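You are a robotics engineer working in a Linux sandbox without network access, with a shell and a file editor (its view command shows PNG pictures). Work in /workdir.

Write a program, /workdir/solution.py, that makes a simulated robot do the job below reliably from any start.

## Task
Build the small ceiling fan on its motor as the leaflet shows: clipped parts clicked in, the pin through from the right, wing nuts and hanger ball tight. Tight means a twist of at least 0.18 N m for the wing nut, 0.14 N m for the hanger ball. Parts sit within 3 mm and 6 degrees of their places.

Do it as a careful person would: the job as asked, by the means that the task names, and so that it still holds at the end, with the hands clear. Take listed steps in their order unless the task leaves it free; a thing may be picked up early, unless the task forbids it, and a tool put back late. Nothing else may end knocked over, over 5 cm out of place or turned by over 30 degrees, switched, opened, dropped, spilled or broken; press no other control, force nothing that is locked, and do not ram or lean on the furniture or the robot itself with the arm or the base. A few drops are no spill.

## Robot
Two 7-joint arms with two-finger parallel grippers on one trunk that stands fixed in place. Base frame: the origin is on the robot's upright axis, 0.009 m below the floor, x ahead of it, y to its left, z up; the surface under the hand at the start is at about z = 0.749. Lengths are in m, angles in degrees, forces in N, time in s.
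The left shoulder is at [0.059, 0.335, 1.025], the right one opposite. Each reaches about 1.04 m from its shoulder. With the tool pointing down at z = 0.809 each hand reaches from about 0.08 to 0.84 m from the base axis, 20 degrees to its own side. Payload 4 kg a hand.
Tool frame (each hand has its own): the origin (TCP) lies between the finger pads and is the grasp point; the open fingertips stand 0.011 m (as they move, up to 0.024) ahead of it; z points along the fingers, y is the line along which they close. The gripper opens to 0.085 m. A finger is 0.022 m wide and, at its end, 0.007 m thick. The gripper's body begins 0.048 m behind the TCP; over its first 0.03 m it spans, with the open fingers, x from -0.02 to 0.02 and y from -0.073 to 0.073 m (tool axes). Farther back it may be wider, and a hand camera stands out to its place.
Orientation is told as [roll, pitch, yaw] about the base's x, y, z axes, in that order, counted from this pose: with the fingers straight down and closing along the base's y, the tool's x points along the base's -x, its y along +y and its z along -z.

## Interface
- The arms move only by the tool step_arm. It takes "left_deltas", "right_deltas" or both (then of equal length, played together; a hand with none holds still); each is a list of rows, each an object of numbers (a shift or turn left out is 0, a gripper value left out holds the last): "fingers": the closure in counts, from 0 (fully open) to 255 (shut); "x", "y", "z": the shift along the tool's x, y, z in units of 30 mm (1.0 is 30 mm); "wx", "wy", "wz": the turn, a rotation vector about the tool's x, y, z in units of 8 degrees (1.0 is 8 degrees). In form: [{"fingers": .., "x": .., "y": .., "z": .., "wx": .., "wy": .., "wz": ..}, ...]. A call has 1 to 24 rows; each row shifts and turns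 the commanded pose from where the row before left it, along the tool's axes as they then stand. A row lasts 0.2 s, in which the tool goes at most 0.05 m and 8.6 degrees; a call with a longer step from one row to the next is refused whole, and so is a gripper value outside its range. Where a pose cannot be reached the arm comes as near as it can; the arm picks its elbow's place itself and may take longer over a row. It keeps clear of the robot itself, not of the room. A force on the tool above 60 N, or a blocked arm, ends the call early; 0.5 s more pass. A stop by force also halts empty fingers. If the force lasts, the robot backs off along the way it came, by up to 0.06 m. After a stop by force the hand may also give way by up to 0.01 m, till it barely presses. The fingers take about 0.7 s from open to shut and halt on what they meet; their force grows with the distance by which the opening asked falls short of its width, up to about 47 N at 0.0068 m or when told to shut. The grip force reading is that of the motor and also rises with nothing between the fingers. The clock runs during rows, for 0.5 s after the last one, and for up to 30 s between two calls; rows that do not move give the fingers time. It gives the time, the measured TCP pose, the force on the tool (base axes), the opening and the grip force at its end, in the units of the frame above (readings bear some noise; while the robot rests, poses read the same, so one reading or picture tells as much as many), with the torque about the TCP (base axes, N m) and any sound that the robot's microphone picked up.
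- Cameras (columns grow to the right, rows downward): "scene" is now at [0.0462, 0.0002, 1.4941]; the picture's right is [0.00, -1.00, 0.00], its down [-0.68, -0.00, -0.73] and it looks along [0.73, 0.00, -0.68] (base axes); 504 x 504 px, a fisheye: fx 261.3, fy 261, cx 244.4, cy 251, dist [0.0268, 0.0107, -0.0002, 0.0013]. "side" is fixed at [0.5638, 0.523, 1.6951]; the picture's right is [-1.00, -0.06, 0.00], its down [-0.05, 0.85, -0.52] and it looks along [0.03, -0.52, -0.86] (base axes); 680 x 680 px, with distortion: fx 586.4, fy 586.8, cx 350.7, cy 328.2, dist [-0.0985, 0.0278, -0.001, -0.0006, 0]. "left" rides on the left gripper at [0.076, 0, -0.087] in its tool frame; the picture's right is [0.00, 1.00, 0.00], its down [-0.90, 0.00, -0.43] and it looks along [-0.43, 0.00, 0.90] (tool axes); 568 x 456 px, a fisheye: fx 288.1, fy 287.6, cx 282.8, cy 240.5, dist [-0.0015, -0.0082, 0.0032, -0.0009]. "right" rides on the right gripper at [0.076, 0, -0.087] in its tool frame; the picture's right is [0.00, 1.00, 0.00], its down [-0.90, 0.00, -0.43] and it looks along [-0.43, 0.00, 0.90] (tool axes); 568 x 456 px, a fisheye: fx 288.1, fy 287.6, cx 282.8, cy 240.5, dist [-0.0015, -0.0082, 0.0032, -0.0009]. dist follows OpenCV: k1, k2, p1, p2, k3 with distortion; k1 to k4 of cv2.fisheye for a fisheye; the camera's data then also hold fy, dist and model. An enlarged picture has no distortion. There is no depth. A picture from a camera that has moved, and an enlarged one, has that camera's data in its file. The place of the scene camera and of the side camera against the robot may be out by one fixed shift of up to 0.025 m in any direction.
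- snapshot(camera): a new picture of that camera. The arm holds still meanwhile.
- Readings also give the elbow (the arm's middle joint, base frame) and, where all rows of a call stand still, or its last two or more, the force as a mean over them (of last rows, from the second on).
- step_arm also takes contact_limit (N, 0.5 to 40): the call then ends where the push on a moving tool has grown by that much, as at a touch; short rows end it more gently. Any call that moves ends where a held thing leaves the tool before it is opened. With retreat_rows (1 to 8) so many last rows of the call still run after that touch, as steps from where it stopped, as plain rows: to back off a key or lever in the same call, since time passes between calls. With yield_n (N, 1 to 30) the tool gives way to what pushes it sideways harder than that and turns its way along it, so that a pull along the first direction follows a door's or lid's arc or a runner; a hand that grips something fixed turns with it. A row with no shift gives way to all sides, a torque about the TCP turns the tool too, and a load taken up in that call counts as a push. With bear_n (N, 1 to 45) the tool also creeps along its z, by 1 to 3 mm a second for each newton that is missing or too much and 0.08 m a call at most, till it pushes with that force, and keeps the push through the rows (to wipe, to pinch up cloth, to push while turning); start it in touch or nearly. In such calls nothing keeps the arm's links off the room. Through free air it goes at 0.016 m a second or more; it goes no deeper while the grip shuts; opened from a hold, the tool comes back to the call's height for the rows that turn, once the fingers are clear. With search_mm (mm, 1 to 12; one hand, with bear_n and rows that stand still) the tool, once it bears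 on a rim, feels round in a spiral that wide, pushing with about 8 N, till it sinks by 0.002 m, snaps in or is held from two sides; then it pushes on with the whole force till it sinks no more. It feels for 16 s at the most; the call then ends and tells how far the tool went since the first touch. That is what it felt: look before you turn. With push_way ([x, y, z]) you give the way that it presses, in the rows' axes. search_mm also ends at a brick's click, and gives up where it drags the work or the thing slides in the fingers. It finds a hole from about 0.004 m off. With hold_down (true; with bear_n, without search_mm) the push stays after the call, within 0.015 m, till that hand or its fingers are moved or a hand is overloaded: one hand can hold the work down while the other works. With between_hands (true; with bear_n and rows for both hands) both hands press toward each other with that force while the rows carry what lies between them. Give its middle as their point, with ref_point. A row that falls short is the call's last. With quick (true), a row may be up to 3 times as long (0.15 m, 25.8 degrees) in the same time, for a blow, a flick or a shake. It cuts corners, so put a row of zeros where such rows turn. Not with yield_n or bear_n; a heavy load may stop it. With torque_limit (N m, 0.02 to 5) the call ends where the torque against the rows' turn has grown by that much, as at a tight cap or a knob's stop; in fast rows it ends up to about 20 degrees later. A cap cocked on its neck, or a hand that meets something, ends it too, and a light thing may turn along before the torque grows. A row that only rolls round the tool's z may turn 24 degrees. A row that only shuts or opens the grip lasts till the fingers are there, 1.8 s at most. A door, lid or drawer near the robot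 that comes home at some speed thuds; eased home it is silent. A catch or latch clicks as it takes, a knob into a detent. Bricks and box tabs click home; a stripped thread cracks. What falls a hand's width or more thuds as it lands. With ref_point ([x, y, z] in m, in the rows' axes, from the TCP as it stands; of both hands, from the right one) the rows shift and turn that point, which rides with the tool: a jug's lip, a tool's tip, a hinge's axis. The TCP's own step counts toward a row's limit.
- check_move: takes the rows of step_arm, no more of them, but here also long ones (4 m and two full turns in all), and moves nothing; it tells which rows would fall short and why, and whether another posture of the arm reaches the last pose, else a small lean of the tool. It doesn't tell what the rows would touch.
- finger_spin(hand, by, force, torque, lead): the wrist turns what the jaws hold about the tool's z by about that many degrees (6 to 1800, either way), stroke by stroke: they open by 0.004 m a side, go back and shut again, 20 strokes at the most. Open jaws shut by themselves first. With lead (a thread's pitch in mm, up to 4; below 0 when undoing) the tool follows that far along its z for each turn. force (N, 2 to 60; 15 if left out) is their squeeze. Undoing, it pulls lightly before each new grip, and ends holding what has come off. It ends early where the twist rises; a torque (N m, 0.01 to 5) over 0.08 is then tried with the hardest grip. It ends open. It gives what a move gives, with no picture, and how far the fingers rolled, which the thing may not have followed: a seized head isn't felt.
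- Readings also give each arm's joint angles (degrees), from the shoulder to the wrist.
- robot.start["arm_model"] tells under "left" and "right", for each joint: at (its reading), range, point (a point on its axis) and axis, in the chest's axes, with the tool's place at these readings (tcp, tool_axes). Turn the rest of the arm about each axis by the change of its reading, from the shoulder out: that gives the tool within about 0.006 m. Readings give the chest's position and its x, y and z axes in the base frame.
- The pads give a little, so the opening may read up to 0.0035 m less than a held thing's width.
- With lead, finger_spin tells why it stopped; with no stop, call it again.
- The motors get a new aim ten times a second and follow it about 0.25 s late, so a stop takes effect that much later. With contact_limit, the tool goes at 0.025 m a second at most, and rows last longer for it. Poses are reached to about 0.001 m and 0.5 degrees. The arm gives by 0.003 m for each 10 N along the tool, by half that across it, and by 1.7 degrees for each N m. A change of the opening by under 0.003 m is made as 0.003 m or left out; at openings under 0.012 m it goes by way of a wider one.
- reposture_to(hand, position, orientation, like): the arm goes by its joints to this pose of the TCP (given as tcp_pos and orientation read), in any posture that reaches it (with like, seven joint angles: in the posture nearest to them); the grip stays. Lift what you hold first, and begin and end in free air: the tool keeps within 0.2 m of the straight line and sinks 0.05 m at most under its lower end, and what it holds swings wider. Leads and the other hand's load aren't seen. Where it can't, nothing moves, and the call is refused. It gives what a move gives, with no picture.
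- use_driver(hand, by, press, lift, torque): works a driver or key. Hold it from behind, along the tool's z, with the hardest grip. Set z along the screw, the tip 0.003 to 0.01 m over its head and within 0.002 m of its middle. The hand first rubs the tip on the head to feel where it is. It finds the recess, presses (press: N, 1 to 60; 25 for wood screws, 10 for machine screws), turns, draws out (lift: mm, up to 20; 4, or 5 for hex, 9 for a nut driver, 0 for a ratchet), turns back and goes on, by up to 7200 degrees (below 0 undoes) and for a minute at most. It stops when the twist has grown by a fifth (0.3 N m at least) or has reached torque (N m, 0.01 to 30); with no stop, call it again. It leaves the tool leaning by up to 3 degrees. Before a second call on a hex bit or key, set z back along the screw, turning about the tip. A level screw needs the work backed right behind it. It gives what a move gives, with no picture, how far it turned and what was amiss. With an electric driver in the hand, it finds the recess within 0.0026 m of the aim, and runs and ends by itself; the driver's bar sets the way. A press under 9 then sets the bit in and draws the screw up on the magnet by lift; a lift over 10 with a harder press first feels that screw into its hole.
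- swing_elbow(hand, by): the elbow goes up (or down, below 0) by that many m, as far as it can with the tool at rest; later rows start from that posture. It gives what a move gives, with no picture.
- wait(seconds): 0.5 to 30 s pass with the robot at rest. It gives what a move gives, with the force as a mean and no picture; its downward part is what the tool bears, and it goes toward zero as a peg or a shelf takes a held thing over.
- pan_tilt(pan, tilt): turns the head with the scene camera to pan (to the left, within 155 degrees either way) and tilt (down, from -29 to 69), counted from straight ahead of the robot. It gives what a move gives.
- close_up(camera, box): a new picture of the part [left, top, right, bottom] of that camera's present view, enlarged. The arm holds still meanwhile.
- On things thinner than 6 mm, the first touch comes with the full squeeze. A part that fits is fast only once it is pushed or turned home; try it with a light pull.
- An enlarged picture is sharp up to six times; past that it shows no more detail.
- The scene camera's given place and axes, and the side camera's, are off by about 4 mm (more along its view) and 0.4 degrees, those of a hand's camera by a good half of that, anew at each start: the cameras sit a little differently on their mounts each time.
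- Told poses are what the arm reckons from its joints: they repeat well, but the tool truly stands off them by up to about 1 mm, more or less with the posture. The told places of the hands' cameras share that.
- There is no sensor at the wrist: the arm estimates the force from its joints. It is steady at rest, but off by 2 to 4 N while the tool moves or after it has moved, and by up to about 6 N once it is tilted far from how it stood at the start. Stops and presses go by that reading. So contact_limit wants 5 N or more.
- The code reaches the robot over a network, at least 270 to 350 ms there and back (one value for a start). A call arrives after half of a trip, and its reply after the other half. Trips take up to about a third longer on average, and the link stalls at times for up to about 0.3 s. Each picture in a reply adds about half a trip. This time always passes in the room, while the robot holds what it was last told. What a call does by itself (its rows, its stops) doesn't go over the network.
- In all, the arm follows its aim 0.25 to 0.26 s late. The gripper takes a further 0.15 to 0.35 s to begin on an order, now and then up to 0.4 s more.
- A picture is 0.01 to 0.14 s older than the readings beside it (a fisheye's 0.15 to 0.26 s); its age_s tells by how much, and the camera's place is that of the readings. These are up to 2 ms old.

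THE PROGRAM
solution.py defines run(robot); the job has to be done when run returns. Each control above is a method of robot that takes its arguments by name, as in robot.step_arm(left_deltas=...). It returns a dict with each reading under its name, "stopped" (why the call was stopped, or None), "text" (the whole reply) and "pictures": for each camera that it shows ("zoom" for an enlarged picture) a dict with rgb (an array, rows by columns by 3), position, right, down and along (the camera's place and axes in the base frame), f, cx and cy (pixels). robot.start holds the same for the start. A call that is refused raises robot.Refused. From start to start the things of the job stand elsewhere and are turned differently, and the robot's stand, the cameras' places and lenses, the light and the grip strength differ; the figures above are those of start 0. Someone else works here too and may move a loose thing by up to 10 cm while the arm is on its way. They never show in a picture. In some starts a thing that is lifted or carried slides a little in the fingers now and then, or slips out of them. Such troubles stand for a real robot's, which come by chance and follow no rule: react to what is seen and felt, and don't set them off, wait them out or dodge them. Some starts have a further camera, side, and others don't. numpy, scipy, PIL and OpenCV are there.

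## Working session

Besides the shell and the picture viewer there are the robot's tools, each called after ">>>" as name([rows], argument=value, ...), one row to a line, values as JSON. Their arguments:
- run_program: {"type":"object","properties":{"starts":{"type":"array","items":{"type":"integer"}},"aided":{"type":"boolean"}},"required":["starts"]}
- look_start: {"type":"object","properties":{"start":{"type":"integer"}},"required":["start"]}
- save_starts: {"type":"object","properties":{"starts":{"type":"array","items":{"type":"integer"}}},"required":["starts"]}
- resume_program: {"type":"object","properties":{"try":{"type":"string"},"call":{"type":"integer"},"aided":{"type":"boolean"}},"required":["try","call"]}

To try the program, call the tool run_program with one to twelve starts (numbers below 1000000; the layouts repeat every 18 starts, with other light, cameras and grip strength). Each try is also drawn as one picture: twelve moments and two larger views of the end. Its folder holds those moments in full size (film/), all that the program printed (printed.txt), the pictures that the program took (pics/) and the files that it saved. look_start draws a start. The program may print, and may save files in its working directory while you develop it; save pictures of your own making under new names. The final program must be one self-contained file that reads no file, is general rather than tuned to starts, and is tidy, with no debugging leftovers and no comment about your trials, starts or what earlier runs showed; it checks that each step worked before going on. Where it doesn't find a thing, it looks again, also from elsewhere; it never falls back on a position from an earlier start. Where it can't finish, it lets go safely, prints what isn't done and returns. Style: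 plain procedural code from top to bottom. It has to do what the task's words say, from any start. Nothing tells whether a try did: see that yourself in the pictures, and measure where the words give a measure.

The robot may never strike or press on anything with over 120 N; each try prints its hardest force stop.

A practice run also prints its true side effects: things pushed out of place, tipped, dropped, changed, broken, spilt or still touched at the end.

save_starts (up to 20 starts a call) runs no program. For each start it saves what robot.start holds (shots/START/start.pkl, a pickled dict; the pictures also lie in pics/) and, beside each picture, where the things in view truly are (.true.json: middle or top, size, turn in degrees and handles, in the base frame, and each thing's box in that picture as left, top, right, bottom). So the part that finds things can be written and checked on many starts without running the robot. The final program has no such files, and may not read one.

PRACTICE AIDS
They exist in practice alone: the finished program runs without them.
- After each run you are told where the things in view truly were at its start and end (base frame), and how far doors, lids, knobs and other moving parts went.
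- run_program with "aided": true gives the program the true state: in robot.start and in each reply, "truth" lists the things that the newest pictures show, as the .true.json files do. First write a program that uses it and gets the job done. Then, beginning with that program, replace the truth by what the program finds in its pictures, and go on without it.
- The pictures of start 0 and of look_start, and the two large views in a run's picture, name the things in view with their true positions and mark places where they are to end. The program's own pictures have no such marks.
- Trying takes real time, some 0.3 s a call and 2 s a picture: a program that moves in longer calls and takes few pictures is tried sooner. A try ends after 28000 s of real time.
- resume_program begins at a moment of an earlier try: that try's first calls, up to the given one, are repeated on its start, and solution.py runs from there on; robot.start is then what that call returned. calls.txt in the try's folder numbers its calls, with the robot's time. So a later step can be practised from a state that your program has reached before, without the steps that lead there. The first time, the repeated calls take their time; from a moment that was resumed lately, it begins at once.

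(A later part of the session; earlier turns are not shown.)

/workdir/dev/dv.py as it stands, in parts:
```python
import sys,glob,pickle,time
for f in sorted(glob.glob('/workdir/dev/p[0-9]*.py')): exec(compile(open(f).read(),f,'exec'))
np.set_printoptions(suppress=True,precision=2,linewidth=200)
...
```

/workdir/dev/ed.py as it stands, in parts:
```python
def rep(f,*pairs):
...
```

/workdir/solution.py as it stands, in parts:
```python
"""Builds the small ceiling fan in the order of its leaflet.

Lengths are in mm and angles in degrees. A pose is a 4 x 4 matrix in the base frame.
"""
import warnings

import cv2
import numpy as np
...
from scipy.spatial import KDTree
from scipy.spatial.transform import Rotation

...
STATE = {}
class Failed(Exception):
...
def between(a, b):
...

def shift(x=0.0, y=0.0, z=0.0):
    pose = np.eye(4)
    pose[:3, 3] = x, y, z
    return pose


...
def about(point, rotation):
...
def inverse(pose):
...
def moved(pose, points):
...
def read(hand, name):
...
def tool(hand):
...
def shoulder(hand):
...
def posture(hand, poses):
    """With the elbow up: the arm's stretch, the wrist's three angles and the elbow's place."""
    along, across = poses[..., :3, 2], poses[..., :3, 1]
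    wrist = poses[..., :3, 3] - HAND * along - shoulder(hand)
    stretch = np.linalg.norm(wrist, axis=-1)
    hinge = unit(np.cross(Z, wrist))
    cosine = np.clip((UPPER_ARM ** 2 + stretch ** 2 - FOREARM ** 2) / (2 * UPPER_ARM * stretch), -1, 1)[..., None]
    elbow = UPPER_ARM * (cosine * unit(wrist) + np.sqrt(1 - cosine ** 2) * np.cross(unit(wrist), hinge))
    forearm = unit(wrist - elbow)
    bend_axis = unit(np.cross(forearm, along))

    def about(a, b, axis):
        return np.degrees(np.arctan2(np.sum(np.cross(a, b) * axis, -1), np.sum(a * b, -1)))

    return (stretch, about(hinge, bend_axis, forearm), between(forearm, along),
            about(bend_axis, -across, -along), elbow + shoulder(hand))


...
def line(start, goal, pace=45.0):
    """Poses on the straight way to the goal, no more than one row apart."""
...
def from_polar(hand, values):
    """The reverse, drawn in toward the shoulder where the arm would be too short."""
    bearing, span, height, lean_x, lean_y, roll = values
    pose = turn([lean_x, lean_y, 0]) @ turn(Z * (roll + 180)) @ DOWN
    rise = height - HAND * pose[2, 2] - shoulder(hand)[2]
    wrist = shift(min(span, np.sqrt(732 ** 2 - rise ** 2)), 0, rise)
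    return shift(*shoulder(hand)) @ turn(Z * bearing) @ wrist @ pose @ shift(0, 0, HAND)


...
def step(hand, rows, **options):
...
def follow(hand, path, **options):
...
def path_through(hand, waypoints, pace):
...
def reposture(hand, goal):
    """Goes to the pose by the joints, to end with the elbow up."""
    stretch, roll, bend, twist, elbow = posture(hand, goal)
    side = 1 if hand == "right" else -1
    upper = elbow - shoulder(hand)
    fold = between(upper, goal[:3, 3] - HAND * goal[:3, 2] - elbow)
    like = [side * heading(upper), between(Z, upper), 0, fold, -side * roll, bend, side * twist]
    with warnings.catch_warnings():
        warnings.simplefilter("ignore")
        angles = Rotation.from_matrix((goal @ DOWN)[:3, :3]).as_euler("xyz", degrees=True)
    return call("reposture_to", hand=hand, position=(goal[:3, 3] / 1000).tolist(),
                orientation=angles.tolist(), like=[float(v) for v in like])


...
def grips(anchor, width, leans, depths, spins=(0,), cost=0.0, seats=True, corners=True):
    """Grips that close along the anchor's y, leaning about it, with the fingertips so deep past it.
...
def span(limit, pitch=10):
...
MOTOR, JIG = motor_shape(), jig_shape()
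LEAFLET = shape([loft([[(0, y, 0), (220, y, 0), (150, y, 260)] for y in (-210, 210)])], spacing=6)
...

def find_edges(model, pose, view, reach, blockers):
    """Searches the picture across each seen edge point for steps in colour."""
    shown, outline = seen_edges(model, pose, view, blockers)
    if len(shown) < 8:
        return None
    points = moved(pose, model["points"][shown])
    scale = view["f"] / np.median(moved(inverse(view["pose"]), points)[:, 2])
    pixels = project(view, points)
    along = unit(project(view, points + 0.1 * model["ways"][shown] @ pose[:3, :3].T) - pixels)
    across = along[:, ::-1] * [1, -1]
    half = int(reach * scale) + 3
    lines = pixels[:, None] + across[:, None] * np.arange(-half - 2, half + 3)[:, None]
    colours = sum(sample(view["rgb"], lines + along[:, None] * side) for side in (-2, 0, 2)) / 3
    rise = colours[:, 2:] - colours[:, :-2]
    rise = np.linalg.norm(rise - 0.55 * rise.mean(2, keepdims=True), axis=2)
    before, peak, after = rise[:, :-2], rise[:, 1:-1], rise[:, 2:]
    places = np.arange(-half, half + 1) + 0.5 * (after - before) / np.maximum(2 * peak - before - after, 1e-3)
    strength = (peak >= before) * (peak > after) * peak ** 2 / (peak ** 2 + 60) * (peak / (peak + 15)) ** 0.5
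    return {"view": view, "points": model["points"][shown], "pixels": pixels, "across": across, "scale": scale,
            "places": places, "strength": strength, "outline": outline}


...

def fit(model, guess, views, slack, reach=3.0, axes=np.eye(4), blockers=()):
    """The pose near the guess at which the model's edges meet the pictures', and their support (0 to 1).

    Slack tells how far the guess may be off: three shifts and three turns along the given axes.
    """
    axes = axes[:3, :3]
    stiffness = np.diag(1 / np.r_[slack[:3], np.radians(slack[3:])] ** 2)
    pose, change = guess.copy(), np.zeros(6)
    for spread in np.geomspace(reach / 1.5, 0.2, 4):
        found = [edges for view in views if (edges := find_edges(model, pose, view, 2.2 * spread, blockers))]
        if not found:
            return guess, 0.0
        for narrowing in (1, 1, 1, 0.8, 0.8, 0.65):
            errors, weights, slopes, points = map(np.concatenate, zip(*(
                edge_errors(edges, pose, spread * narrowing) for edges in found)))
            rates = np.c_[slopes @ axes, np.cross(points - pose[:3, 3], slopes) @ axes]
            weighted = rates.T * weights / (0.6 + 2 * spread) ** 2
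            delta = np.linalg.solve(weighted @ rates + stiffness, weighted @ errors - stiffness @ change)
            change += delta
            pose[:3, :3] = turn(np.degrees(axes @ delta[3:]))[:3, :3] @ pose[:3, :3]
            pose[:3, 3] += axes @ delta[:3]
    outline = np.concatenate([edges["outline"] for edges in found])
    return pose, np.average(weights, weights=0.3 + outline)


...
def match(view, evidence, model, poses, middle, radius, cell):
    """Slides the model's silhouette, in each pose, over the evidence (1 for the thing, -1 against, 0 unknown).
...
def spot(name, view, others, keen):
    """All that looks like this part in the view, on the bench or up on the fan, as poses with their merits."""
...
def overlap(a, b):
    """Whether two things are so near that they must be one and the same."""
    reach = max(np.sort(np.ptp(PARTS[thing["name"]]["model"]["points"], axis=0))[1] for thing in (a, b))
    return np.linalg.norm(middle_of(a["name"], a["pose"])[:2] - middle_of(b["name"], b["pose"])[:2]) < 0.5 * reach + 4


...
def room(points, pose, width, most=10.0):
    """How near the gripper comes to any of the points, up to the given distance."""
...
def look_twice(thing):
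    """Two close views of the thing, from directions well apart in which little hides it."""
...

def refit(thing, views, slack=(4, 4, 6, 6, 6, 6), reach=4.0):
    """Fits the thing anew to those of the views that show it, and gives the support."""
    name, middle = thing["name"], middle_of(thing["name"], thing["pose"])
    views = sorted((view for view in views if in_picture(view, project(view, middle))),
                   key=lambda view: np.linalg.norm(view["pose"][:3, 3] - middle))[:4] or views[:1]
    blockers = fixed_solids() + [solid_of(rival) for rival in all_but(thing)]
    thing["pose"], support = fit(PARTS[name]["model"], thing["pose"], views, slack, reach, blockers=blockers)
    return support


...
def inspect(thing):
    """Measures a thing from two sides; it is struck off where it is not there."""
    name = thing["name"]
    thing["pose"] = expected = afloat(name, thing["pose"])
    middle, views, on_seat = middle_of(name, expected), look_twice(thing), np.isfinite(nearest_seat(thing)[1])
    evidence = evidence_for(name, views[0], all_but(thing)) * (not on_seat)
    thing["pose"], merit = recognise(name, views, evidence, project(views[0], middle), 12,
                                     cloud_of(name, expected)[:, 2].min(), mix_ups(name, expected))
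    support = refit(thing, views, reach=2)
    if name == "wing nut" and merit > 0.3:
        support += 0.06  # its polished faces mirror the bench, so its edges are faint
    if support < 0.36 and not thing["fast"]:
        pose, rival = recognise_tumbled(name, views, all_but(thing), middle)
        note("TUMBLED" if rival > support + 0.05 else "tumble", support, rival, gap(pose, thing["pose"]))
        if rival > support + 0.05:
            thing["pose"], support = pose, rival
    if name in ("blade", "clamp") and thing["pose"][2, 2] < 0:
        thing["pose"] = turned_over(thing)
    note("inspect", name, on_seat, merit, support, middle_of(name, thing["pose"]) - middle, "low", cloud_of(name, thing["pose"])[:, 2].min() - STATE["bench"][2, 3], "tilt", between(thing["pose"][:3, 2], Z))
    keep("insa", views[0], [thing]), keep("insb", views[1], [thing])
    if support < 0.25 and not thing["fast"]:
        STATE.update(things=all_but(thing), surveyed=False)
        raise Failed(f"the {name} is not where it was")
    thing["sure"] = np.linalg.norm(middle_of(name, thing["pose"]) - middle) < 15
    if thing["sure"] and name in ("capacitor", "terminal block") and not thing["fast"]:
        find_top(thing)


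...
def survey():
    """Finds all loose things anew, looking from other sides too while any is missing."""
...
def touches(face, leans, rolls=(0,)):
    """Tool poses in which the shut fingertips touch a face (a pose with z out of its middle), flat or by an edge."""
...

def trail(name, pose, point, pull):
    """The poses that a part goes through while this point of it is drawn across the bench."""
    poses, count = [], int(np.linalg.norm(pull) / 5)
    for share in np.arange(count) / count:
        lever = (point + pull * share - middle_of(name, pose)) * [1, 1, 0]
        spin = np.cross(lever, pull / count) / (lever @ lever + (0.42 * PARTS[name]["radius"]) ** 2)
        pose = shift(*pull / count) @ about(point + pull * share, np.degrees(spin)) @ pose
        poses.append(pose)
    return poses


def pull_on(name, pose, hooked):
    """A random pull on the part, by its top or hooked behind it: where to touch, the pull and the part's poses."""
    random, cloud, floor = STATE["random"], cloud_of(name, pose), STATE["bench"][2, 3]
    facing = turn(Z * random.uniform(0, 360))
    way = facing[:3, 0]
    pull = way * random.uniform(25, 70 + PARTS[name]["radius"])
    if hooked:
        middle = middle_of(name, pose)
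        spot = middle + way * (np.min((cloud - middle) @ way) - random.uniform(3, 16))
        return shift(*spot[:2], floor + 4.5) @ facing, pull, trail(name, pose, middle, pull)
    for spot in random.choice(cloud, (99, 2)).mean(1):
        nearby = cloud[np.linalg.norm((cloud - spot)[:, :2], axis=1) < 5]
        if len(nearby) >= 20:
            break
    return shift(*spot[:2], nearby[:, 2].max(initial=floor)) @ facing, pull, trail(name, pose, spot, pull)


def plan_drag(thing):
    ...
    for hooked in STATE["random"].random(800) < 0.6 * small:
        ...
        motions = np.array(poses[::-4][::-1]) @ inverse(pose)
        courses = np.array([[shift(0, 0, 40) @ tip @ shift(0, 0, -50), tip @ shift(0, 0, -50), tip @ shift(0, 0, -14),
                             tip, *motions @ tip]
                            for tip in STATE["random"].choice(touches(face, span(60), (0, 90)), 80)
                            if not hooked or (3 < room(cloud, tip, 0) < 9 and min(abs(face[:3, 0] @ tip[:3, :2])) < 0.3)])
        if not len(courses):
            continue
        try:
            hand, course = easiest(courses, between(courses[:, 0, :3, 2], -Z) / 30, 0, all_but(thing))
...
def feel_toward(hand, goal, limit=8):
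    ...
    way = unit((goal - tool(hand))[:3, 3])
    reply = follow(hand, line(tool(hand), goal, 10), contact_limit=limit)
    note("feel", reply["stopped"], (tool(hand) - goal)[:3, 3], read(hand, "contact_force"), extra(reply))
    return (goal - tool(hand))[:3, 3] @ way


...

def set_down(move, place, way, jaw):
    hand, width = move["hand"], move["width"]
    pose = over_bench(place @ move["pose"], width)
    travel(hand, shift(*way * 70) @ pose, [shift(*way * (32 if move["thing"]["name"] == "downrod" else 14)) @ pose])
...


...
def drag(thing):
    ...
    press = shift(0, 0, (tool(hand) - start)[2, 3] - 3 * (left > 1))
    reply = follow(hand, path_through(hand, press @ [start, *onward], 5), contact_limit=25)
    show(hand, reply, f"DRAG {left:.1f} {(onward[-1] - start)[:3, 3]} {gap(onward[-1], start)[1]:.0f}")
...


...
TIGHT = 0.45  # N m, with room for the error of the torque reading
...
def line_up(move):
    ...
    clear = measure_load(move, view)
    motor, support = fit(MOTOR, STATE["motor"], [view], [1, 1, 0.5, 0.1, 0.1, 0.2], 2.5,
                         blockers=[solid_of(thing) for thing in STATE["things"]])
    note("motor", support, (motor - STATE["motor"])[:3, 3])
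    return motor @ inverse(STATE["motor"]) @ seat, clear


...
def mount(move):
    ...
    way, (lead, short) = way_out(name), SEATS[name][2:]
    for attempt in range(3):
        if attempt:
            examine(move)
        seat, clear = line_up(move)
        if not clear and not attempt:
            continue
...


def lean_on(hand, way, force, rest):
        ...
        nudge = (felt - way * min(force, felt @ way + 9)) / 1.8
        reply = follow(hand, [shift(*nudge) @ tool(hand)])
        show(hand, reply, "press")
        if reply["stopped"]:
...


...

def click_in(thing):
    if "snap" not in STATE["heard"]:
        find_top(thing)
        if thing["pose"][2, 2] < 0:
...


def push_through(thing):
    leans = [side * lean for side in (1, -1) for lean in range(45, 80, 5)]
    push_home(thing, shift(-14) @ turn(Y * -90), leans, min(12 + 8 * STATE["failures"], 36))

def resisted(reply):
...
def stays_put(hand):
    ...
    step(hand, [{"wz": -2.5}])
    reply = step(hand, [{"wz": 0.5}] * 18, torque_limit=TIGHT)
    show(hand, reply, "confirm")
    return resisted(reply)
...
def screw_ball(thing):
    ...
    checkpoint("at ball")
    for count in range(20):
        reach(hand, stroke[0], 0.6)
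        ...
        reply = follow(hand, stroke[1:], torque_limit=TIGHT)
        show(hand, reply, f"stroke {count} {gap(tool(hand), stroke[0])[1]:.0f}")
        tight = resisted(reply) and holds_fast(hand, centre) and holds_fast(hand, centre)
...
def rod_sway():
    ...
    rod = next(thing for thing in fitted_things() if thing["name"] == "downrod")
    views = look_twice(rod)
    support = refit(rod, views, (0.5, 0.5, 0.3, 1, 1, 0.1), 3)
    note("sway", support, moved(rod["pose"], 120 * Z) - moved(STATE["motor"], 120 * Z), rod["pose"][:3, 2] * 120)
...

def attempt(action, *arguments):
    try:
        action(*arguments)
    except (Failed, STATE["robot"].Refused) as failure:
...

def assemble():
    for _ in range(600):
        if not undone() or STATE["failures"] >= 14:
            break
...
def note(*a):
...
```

View /workdir/my/a.png

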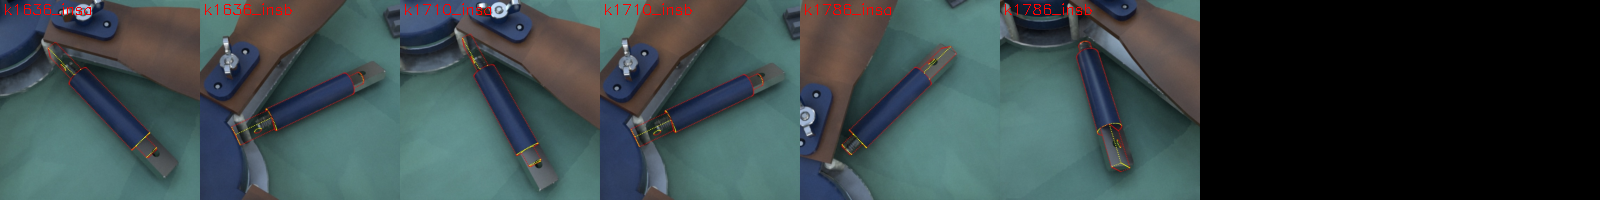

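```bash
cd /workdir && cat > dev/final.py <<'E'
"""dev/p*.py -> solution.py without the development calls"""
import glob, re, ast
src = ''.join(open(f).read() for f in sorted(glob.glob('/workdir/dev/p[0-9]*.py')))
src = ''.join(l for l in src.splitlines(True) if not re.match(r'\s*(if found: )?(note|keep|checkpoint|show)\(', l))
for old, new in [
    ('    reply = follow(hand, line(tool(hand), goal, 10), contact_limit=limit)\n', '    follow(hand, line(tool(hand), goal, 10), contact_limit=limit)\n'),
    ('    reply = follow(hand, path_through(hand, press', '    follow(hand, path_through(hand, press'),
    ('        reply = follow(hand, [shift(*nudge) @ tool(hand)])\n        if reply["stopped"]:', '        if follow(hand, [shift(*nudge) @ tool(hand)])["stopped"]:'),
    ('    reply = step(hand, [{"wz": 0.5}] * 18, torque_limit=TIGHT)\n    return resisted(reply)', '    return resisted(step(hand, [{"wz": 0.5}] * 18, torque_limit=TIGHT))'),
    ('    views = look_twice(rod)\n    support = refit(rod, views,', '    refit(rod, look_twice(rod),'),
]:
    assert src.count(old) == 1, old
    src = src.replace(old, new)
open('/workdir/solution.py', 'w').write(src)
tree = ast.parse(src)
import builtins
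top = {n.name for n in tree.body if isinstance(n, (ast.FunctionDef, ast.ClassDef))} | {t.id for n in tree.body if isinstance(n, ast.Assign) for g in n.targets for t in ast.walk(g) if isinstance(t, ast.Name)}
loads = [n.id for n in ast.walk(tree) if isinstance(n, ast.Name) and isinstance(n.ctx, ast.Load)]
print('unused globals', sorted(top - set(loads) - {'run'}))
for f in tree.body:
    if isinstance(f, ast.FunctionDef):
        st = {n.id for n in ast.walk(f) if isinstance(n, ast.Name) and isinstance(n.ctx, ast.Store)} | {a.arg for a in ast.walk(f) if isinstance(a, ast.arg)} | {n.name for n in ast.walk(f) if isinstance(n, (ast.FunctionDef, ast.ExceptHandler)) and n is not f and n.name}
        ld = {n.id for n in ast.walk(f) if isinstance(n, ast.Name) and isinstance(n.ctx, ast.Load)}
        if st - ld - {'_'}: print('unused', f.name, st - ld - {'_'})
        if (u := ld - st - top - set(dir(builtins)) - {'np', 'cv2', 'ndimage', 'KDTree', 'Rotation', 'warnings'}): print('UNDEFINED', f.name, u)
        if st & top: print('shadows', f.name, st & top)
print('long', [i + 1 for i, l in enumerate(src.splitlines()) if len(l) > 120], 'lines', src.count('\n'))
E
python3 dev/final.py; awk 'length>120 {print FILENAME": "FNR": "$0}' solution.py; grep -n "#" solution.py | grep -v "# -----"
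```

```text
unused globals []
shadows posture {'about'}
shadows from_polar {'span'}
unused reposture {'stretch'}
shadows find_edges {'reach'}
shadows fit {'reach'}
shadows overlap {'reach'}
shadows refit {'reach'}
shadows pull_on {'spot'}
unused line_up {'support'}
shadows mount {'attempt'}
unused screw_ball {'count'}
long [456, 913, 1310, 1515, 1624] lines 1970
solution.py: 456:         holds=[hold for x in (17, 0, -14) for hold in grips(shift(x, 0, 4.5), 44, span(50), (3, 4, 8), cost=(17 - x) / 40)]
solution.py: 913:     fixed = [moved(STATE[key], model["cloud"]) for key, model in (("motor", MOTOR), ("bench", JIG), ("leaflet", LEAFLET))]
solution.py: 1310:         if moved(local, outline)[:, 0].min() > -222 and heights(moved(STATE["bench"] @ local, outline)).max() < floor + 1:
solution.py: 1515:                             if not hooked or (3 < room(cloud, tip, 0) < 9 and min(abs(face[:3, 0] @ tip[:3, :2])) < 0.3)])
solution.py: 1624:         cluttered = (heights(behind) > behind[..., 2]) | (abs(moved(inverse(STATE["bench"]), behind)[..., 0] - 80) > 300)
1175:        support += 0.06  # its polished faces mirror the bench, so its edges are faint
1243:# In the leaflet's order: the part's place (on the motor, or on each of its arms), the turns that make no
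1244:# difference, how far before that place the part begins to go on, and how far before it the hand lets go.
1590:    rolls = span(18, 9) if name == "wing nut" and abs(held[2, 2]) < 0.3 else ()  # it may still be rolled as it lay
1695:TIGHT = 0.45  # N m, with room for the error of the torque reading
```

```bash
cd /workdir && ./P <<'E'
from ed import *
rep('p1','''"""Builds the small ceiling fan in the order of its leaflet.

Lengths''','''"""Builds the small ceiling fan in the order of its leaflet.

The motor and the parts are found by fitting their shapes to pictures from the hands' cameras. Each part is carried
to its seat, by way of the open bench where it needs another grip, and is clicked, pushed or screwed home. It counts
as fitted once it is seen in its place; after a setback it is looked for and measured anew.

Lengths''',
'''    def about(a, b, axis):
        return np.degrees(np.arctan2(np.sum(np.cross(a, b) * axis, -1), np.sum(a * b, -1)))

    return (stretch, about(hinge, bend_axis, forearm), between(forearm, along),
            about(bend_axis, -across, -along), elbow + shoulder(hand))''',
'''    return (stretch, between_about(hinge, bend_axis, forearm), between(forearm, along),
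            between_about(bend_axis, -across, -along), elbow + shoulder(hand))''',
'''along))

    return (stretch''','''along))
    return (stretch''',
'''def shift(x=0.0''','''def between_about(a, b, axis):
    return np.degrees(np.arctan2(np.sum(np.cross(a, b) * axis, -1), np.sum(a * b, -1)))


def shift(x=0.0''',
'bearing, span, height','bearing, extent, height','min(span, np','min(extent, np',
'''    stretch, roll, bend, twist, elbow = posture(hand, goal)
    side''','''    _, roll, bend, twist, elbow = posture(hand, goal)
    side''')
rep('p3','''holds=[hold for x in (17, 0, -14) for hold in grips(''','''holds=[hold for x in (17, 0, -14)
               for hold in grips(''')
rep('p4','def find_edges(model, pose, view, reach, blockers)','def find_edges(model, pose, view, scope, blockers)','int(reach * scale)','int(scope * scale)',
'slack, reach=3.0,','slack, scope=3.0,','np.geomspace(reach / 1.5','np.geomspace(scope / 1.5',
'''three turns along the given axes.
''','''three turns along the given axes.
    Scope tells how far to either side of each edge the search begins.
''')
rep('p5','    reach = max(np.sort','    width = max(np.sort','0.5 * reach + 4','0.5 * width + 4')
rep('p6','6, 6, 6, 6), reach=4.0)','6, 6, 6, 6), scope=4.0)','slack, reach, blockers','slack, scope, blockers','views, reach=2)','views, scope=2)',
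'''    fixed = [moved(STATE[key], model["cloud"]) for key, model in (("motor", MOTOR), ("bench", JIG), ("leaflet", LEAFLET))]
''','''    models = {"motor": MOTOR, "bench": JIG, "leaflet": LEAFLET}
    fixed = [moved(STATE[key], model["cloud"]) for key, model in models.items()]
''')
rep('p7','''        if moved(local, outline)[:, 0].min() > -222 and heights(moved(STATE["bench"] @ local, outline)).max() < floor + 1:
''','''        on_bench = moved(local, outline)[:, 0].min() > -222
        if on_bench and heights(moved(STATE["bench"] @ local, outline)).max() < floor + 1:
''','''        courses = np.array([[shift(0, 0, 40) @ tip @ shift(0, 0, -50), tip @ shift(0, 0, -50), tip @ shift(0, 0, -14),
                             tip, *motions @ tip]
                            for tip in STATE["random"].choice(touches(face, span(60), (0, 90)), 80)
                            if not hooked or (3 < room(cloud, tip, 0) < 9 and min(abs(face[:3, 0] @ tip[:3, :2])) < 0.3)])
        if not len(courses):
            continue
''','''        tips = [tip for tip in STATE["random"].choice(touches(face, span(60), (0, 90)), 80)
                if not hooked or (3 < room(cloud, tip, 0) < 9 and min(abs(face[:3, 0] @ tip[:3, :2])) < 0.3)]
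        if not tips:
            continue
        courses = np.array([[shift(0, 0, 40) @ tip @ shift(0, 0, -50), tip @ shift(0, 0, -50), tip @ shift(0, 0, -14),
                             tip, *motions @ tip] for tip in tips])
''','        spot = middle + way','        point = middle + way','shift(*spot[:2], floor + 4.5)','shift(*point[:2], floor + 4.5)','for spot in random','for point in random','(cloud - spot)','(cloud - point)',
'shift(*spot[:2], nearby','shift(*point[:2], nearby','pose, spot, pull)','pose, point, pull)')
rep('p8','''        cluttered = (heights(behind) > behind[..., 2]) | (abs(moved(inverse(STATE["bench"]), behind)[..., 0] - 80) > 300)
''','''        off_bench = abs(moved(inverse(STATE["bench"]), behind)[..., 0] - 80) > 300
        cluttered = (heights(behind) > behind[..., 2]) | off_bench
''','''    motor, support = fit(MOTOR, STATE["motor"], [view], [1, 1, 0.5, 0.1, 0.1, 0.2], 2.5,
                         blockers''','''    motor, _ = fit(MOTOR, STATE["motor"], [view], [1, 1, 0.5, 0.1, 0.1, 0.2], 2.5,
                   blockers''','note("motor", support, (motor','note("motor", _, (motor',
'''    for attempt in range(3):
        if attempt:''','''    for again in (False, True, True):
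        if again:''','not clear and not attempt','not clear and not again','for count in range(20):','for _ in range(20):','f"stroke {count} {gap','f"stroke {_} {gap',
'''def set_down(move, place, way, jaw):
''','''def set_down(move, place, way, jaw):
    """Lowers the held thing to a resting place, coming from the given direction, and lets go."""
''','''def click_in(thing):
''','''def click_in(thing):
    """Presses a block that stands right way up in its clip till the click is heard."""
''','''def push_through(thing):
''','''def push_through(thing):
    """Pushes the pin in by its head, harder after each setback."""
''','''def attempt(action, *arguments):
''','''def attempt(action, *arguments):
    """Does the action or counts a setback; every fourth setback calls for a new survey."""
''','''def assemble():
''','''def assemble():
    """Works till the fan is built or one part has had too many setbacks; ends with the hands empty and clear."""
''')
E
python3 dev/final.py && python3 -m py_compile solution.py && grep -n "open(\|import \|pickle\|truth\|print(" solution.py; grep -n "reach=" dev/*.py | head; mkdir -p bak/044 && cp dev/p*.py solution.py bak/044/; python3 -c "
import random; random.seed(2027)
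L=list(range(18)); random.shuffle(L)
print([random.randrange(100,50000)*18+l for l in L], L)"; tail -62 solution.py
```

```text
unused globals []
long [] lines 1984
9:import warnings
11:import cv2
12:import numpy as np
13:from scipy import ndimage
14:from scipy.spatial import KDTree
15:from scipy.spatial.transform import Rotation
1940:            print(f"The {hand} arm is left out: {failure}.")
1956:        print(f"Setback: {failure}.")
1976:    print(f"Not done: {', '.join(undone())}." if undone() else "The fan is built.")
dev/m1.py:14:def go(name,make,dims,T,views,slack=(5,5,5,.3,.3,10),reach=4):
dev/m1.py:18:m,T=go('orange',lambda a,b,c,r:shape([],[rounded_box(a,b,c,r)]),[12.6,27,19.4,.8],shift(785,-20,755.5)@turn(Z*-15)@turn(Y*90),V['orange']+V['motor'][:1],reach=6)
[756359, 780640, 404814, 358244, 80695, 302260, 888073, 773109, 302681, 503493, 598639, 271338, 186431, 867754, 400032, 410096, 260708, 471315] [17, 16, 12, 8, 1, 4, 7, 9, 11, 15, 13, 6, 5, 10, 0, 2, 14, 3]
    elif name in FASTENINGS and distance < SEATS[name][2] - 1:
        thing["sure"] = False
        FASTENINGS[name](thing)
        thing.update(fast=True, pose=nearest_seat(thing)[0])
    else:
        carry(thing)


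def prepare():
    """Finds the motor and learns which hands can work on it."""
    for hand in HANDS:
        park(hand)
    view, motors = find_motor(), {}
    for hand in HANDS[::-1]:
        try:
            motors[hand] = measure_motor(hand)
        except Failed as failure:
            print(f"The {hand} arm is left out: {failure}.")
    if not motors:
        raise Failed("neither hand could measure the motor")
    set_motor(np.mean(list(motors.values()), 0))
    STATE.update(hands=list(motors), leaflet=match_leaflet(view))


def undone():
    return [name for name in SEATS for _ in range(missing(name, fitted_things()))]


def attempt(action, *arguments):
    """Does the action or counts a setback; every fourth setback calls for a new survey."""
    try:
        action(*arguments)
    except (Failed, STATE["robot"].Refused) as failure:
        print(f"Setback: {failure}.")
        STATE["failures"] += 1
        STATE["surveyed"] &= STATE["failures"] % 4 > 0


def assemble():
    """Works till the fan is built or one part has had too many setbacks; ends with the hands empty and clear."""
    for _ in range(600):
        if not undone() or STATE["failures"] >= 14:
            break
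        if STATE["hands"]:
            attempt(advance, undone()[0])
        else:
            attempt(prepare)
    if STATE["load"]:
        attempt(put_back, STATE["load"])
    if STATE["load"]:
        attempt(lay_down, STATE["load"]["hand"])
    for hand in HANDS:
        attempt(park, hand)
    print(f"Not done: {', '.join(undone())}." if undone() else "The fan is built.")


def run(robot):
    STATE.clear()
    STATE.update(robot=robot, start=robot.start, reading=robot.start, things=[], load=None, hands=[], heard="",
                 failures=0, tried=[], surveyed=False, greens={}, correction={hand: np.eye(4) for hand in HANDS},
                 random=np.random.default_rng(0))
    assemble()
```

```bash
cd /workdir && wc -l solution.py && python3 -m py_compile solution.py && cmp solution.py bak/044/solution.py; ls runs | tail -5; grep -n "truth\|open(" solution.py | head
```

```text
1984 solution.py
040_start789125
040_start89021
040_start912347
041_start104
042_start114
```

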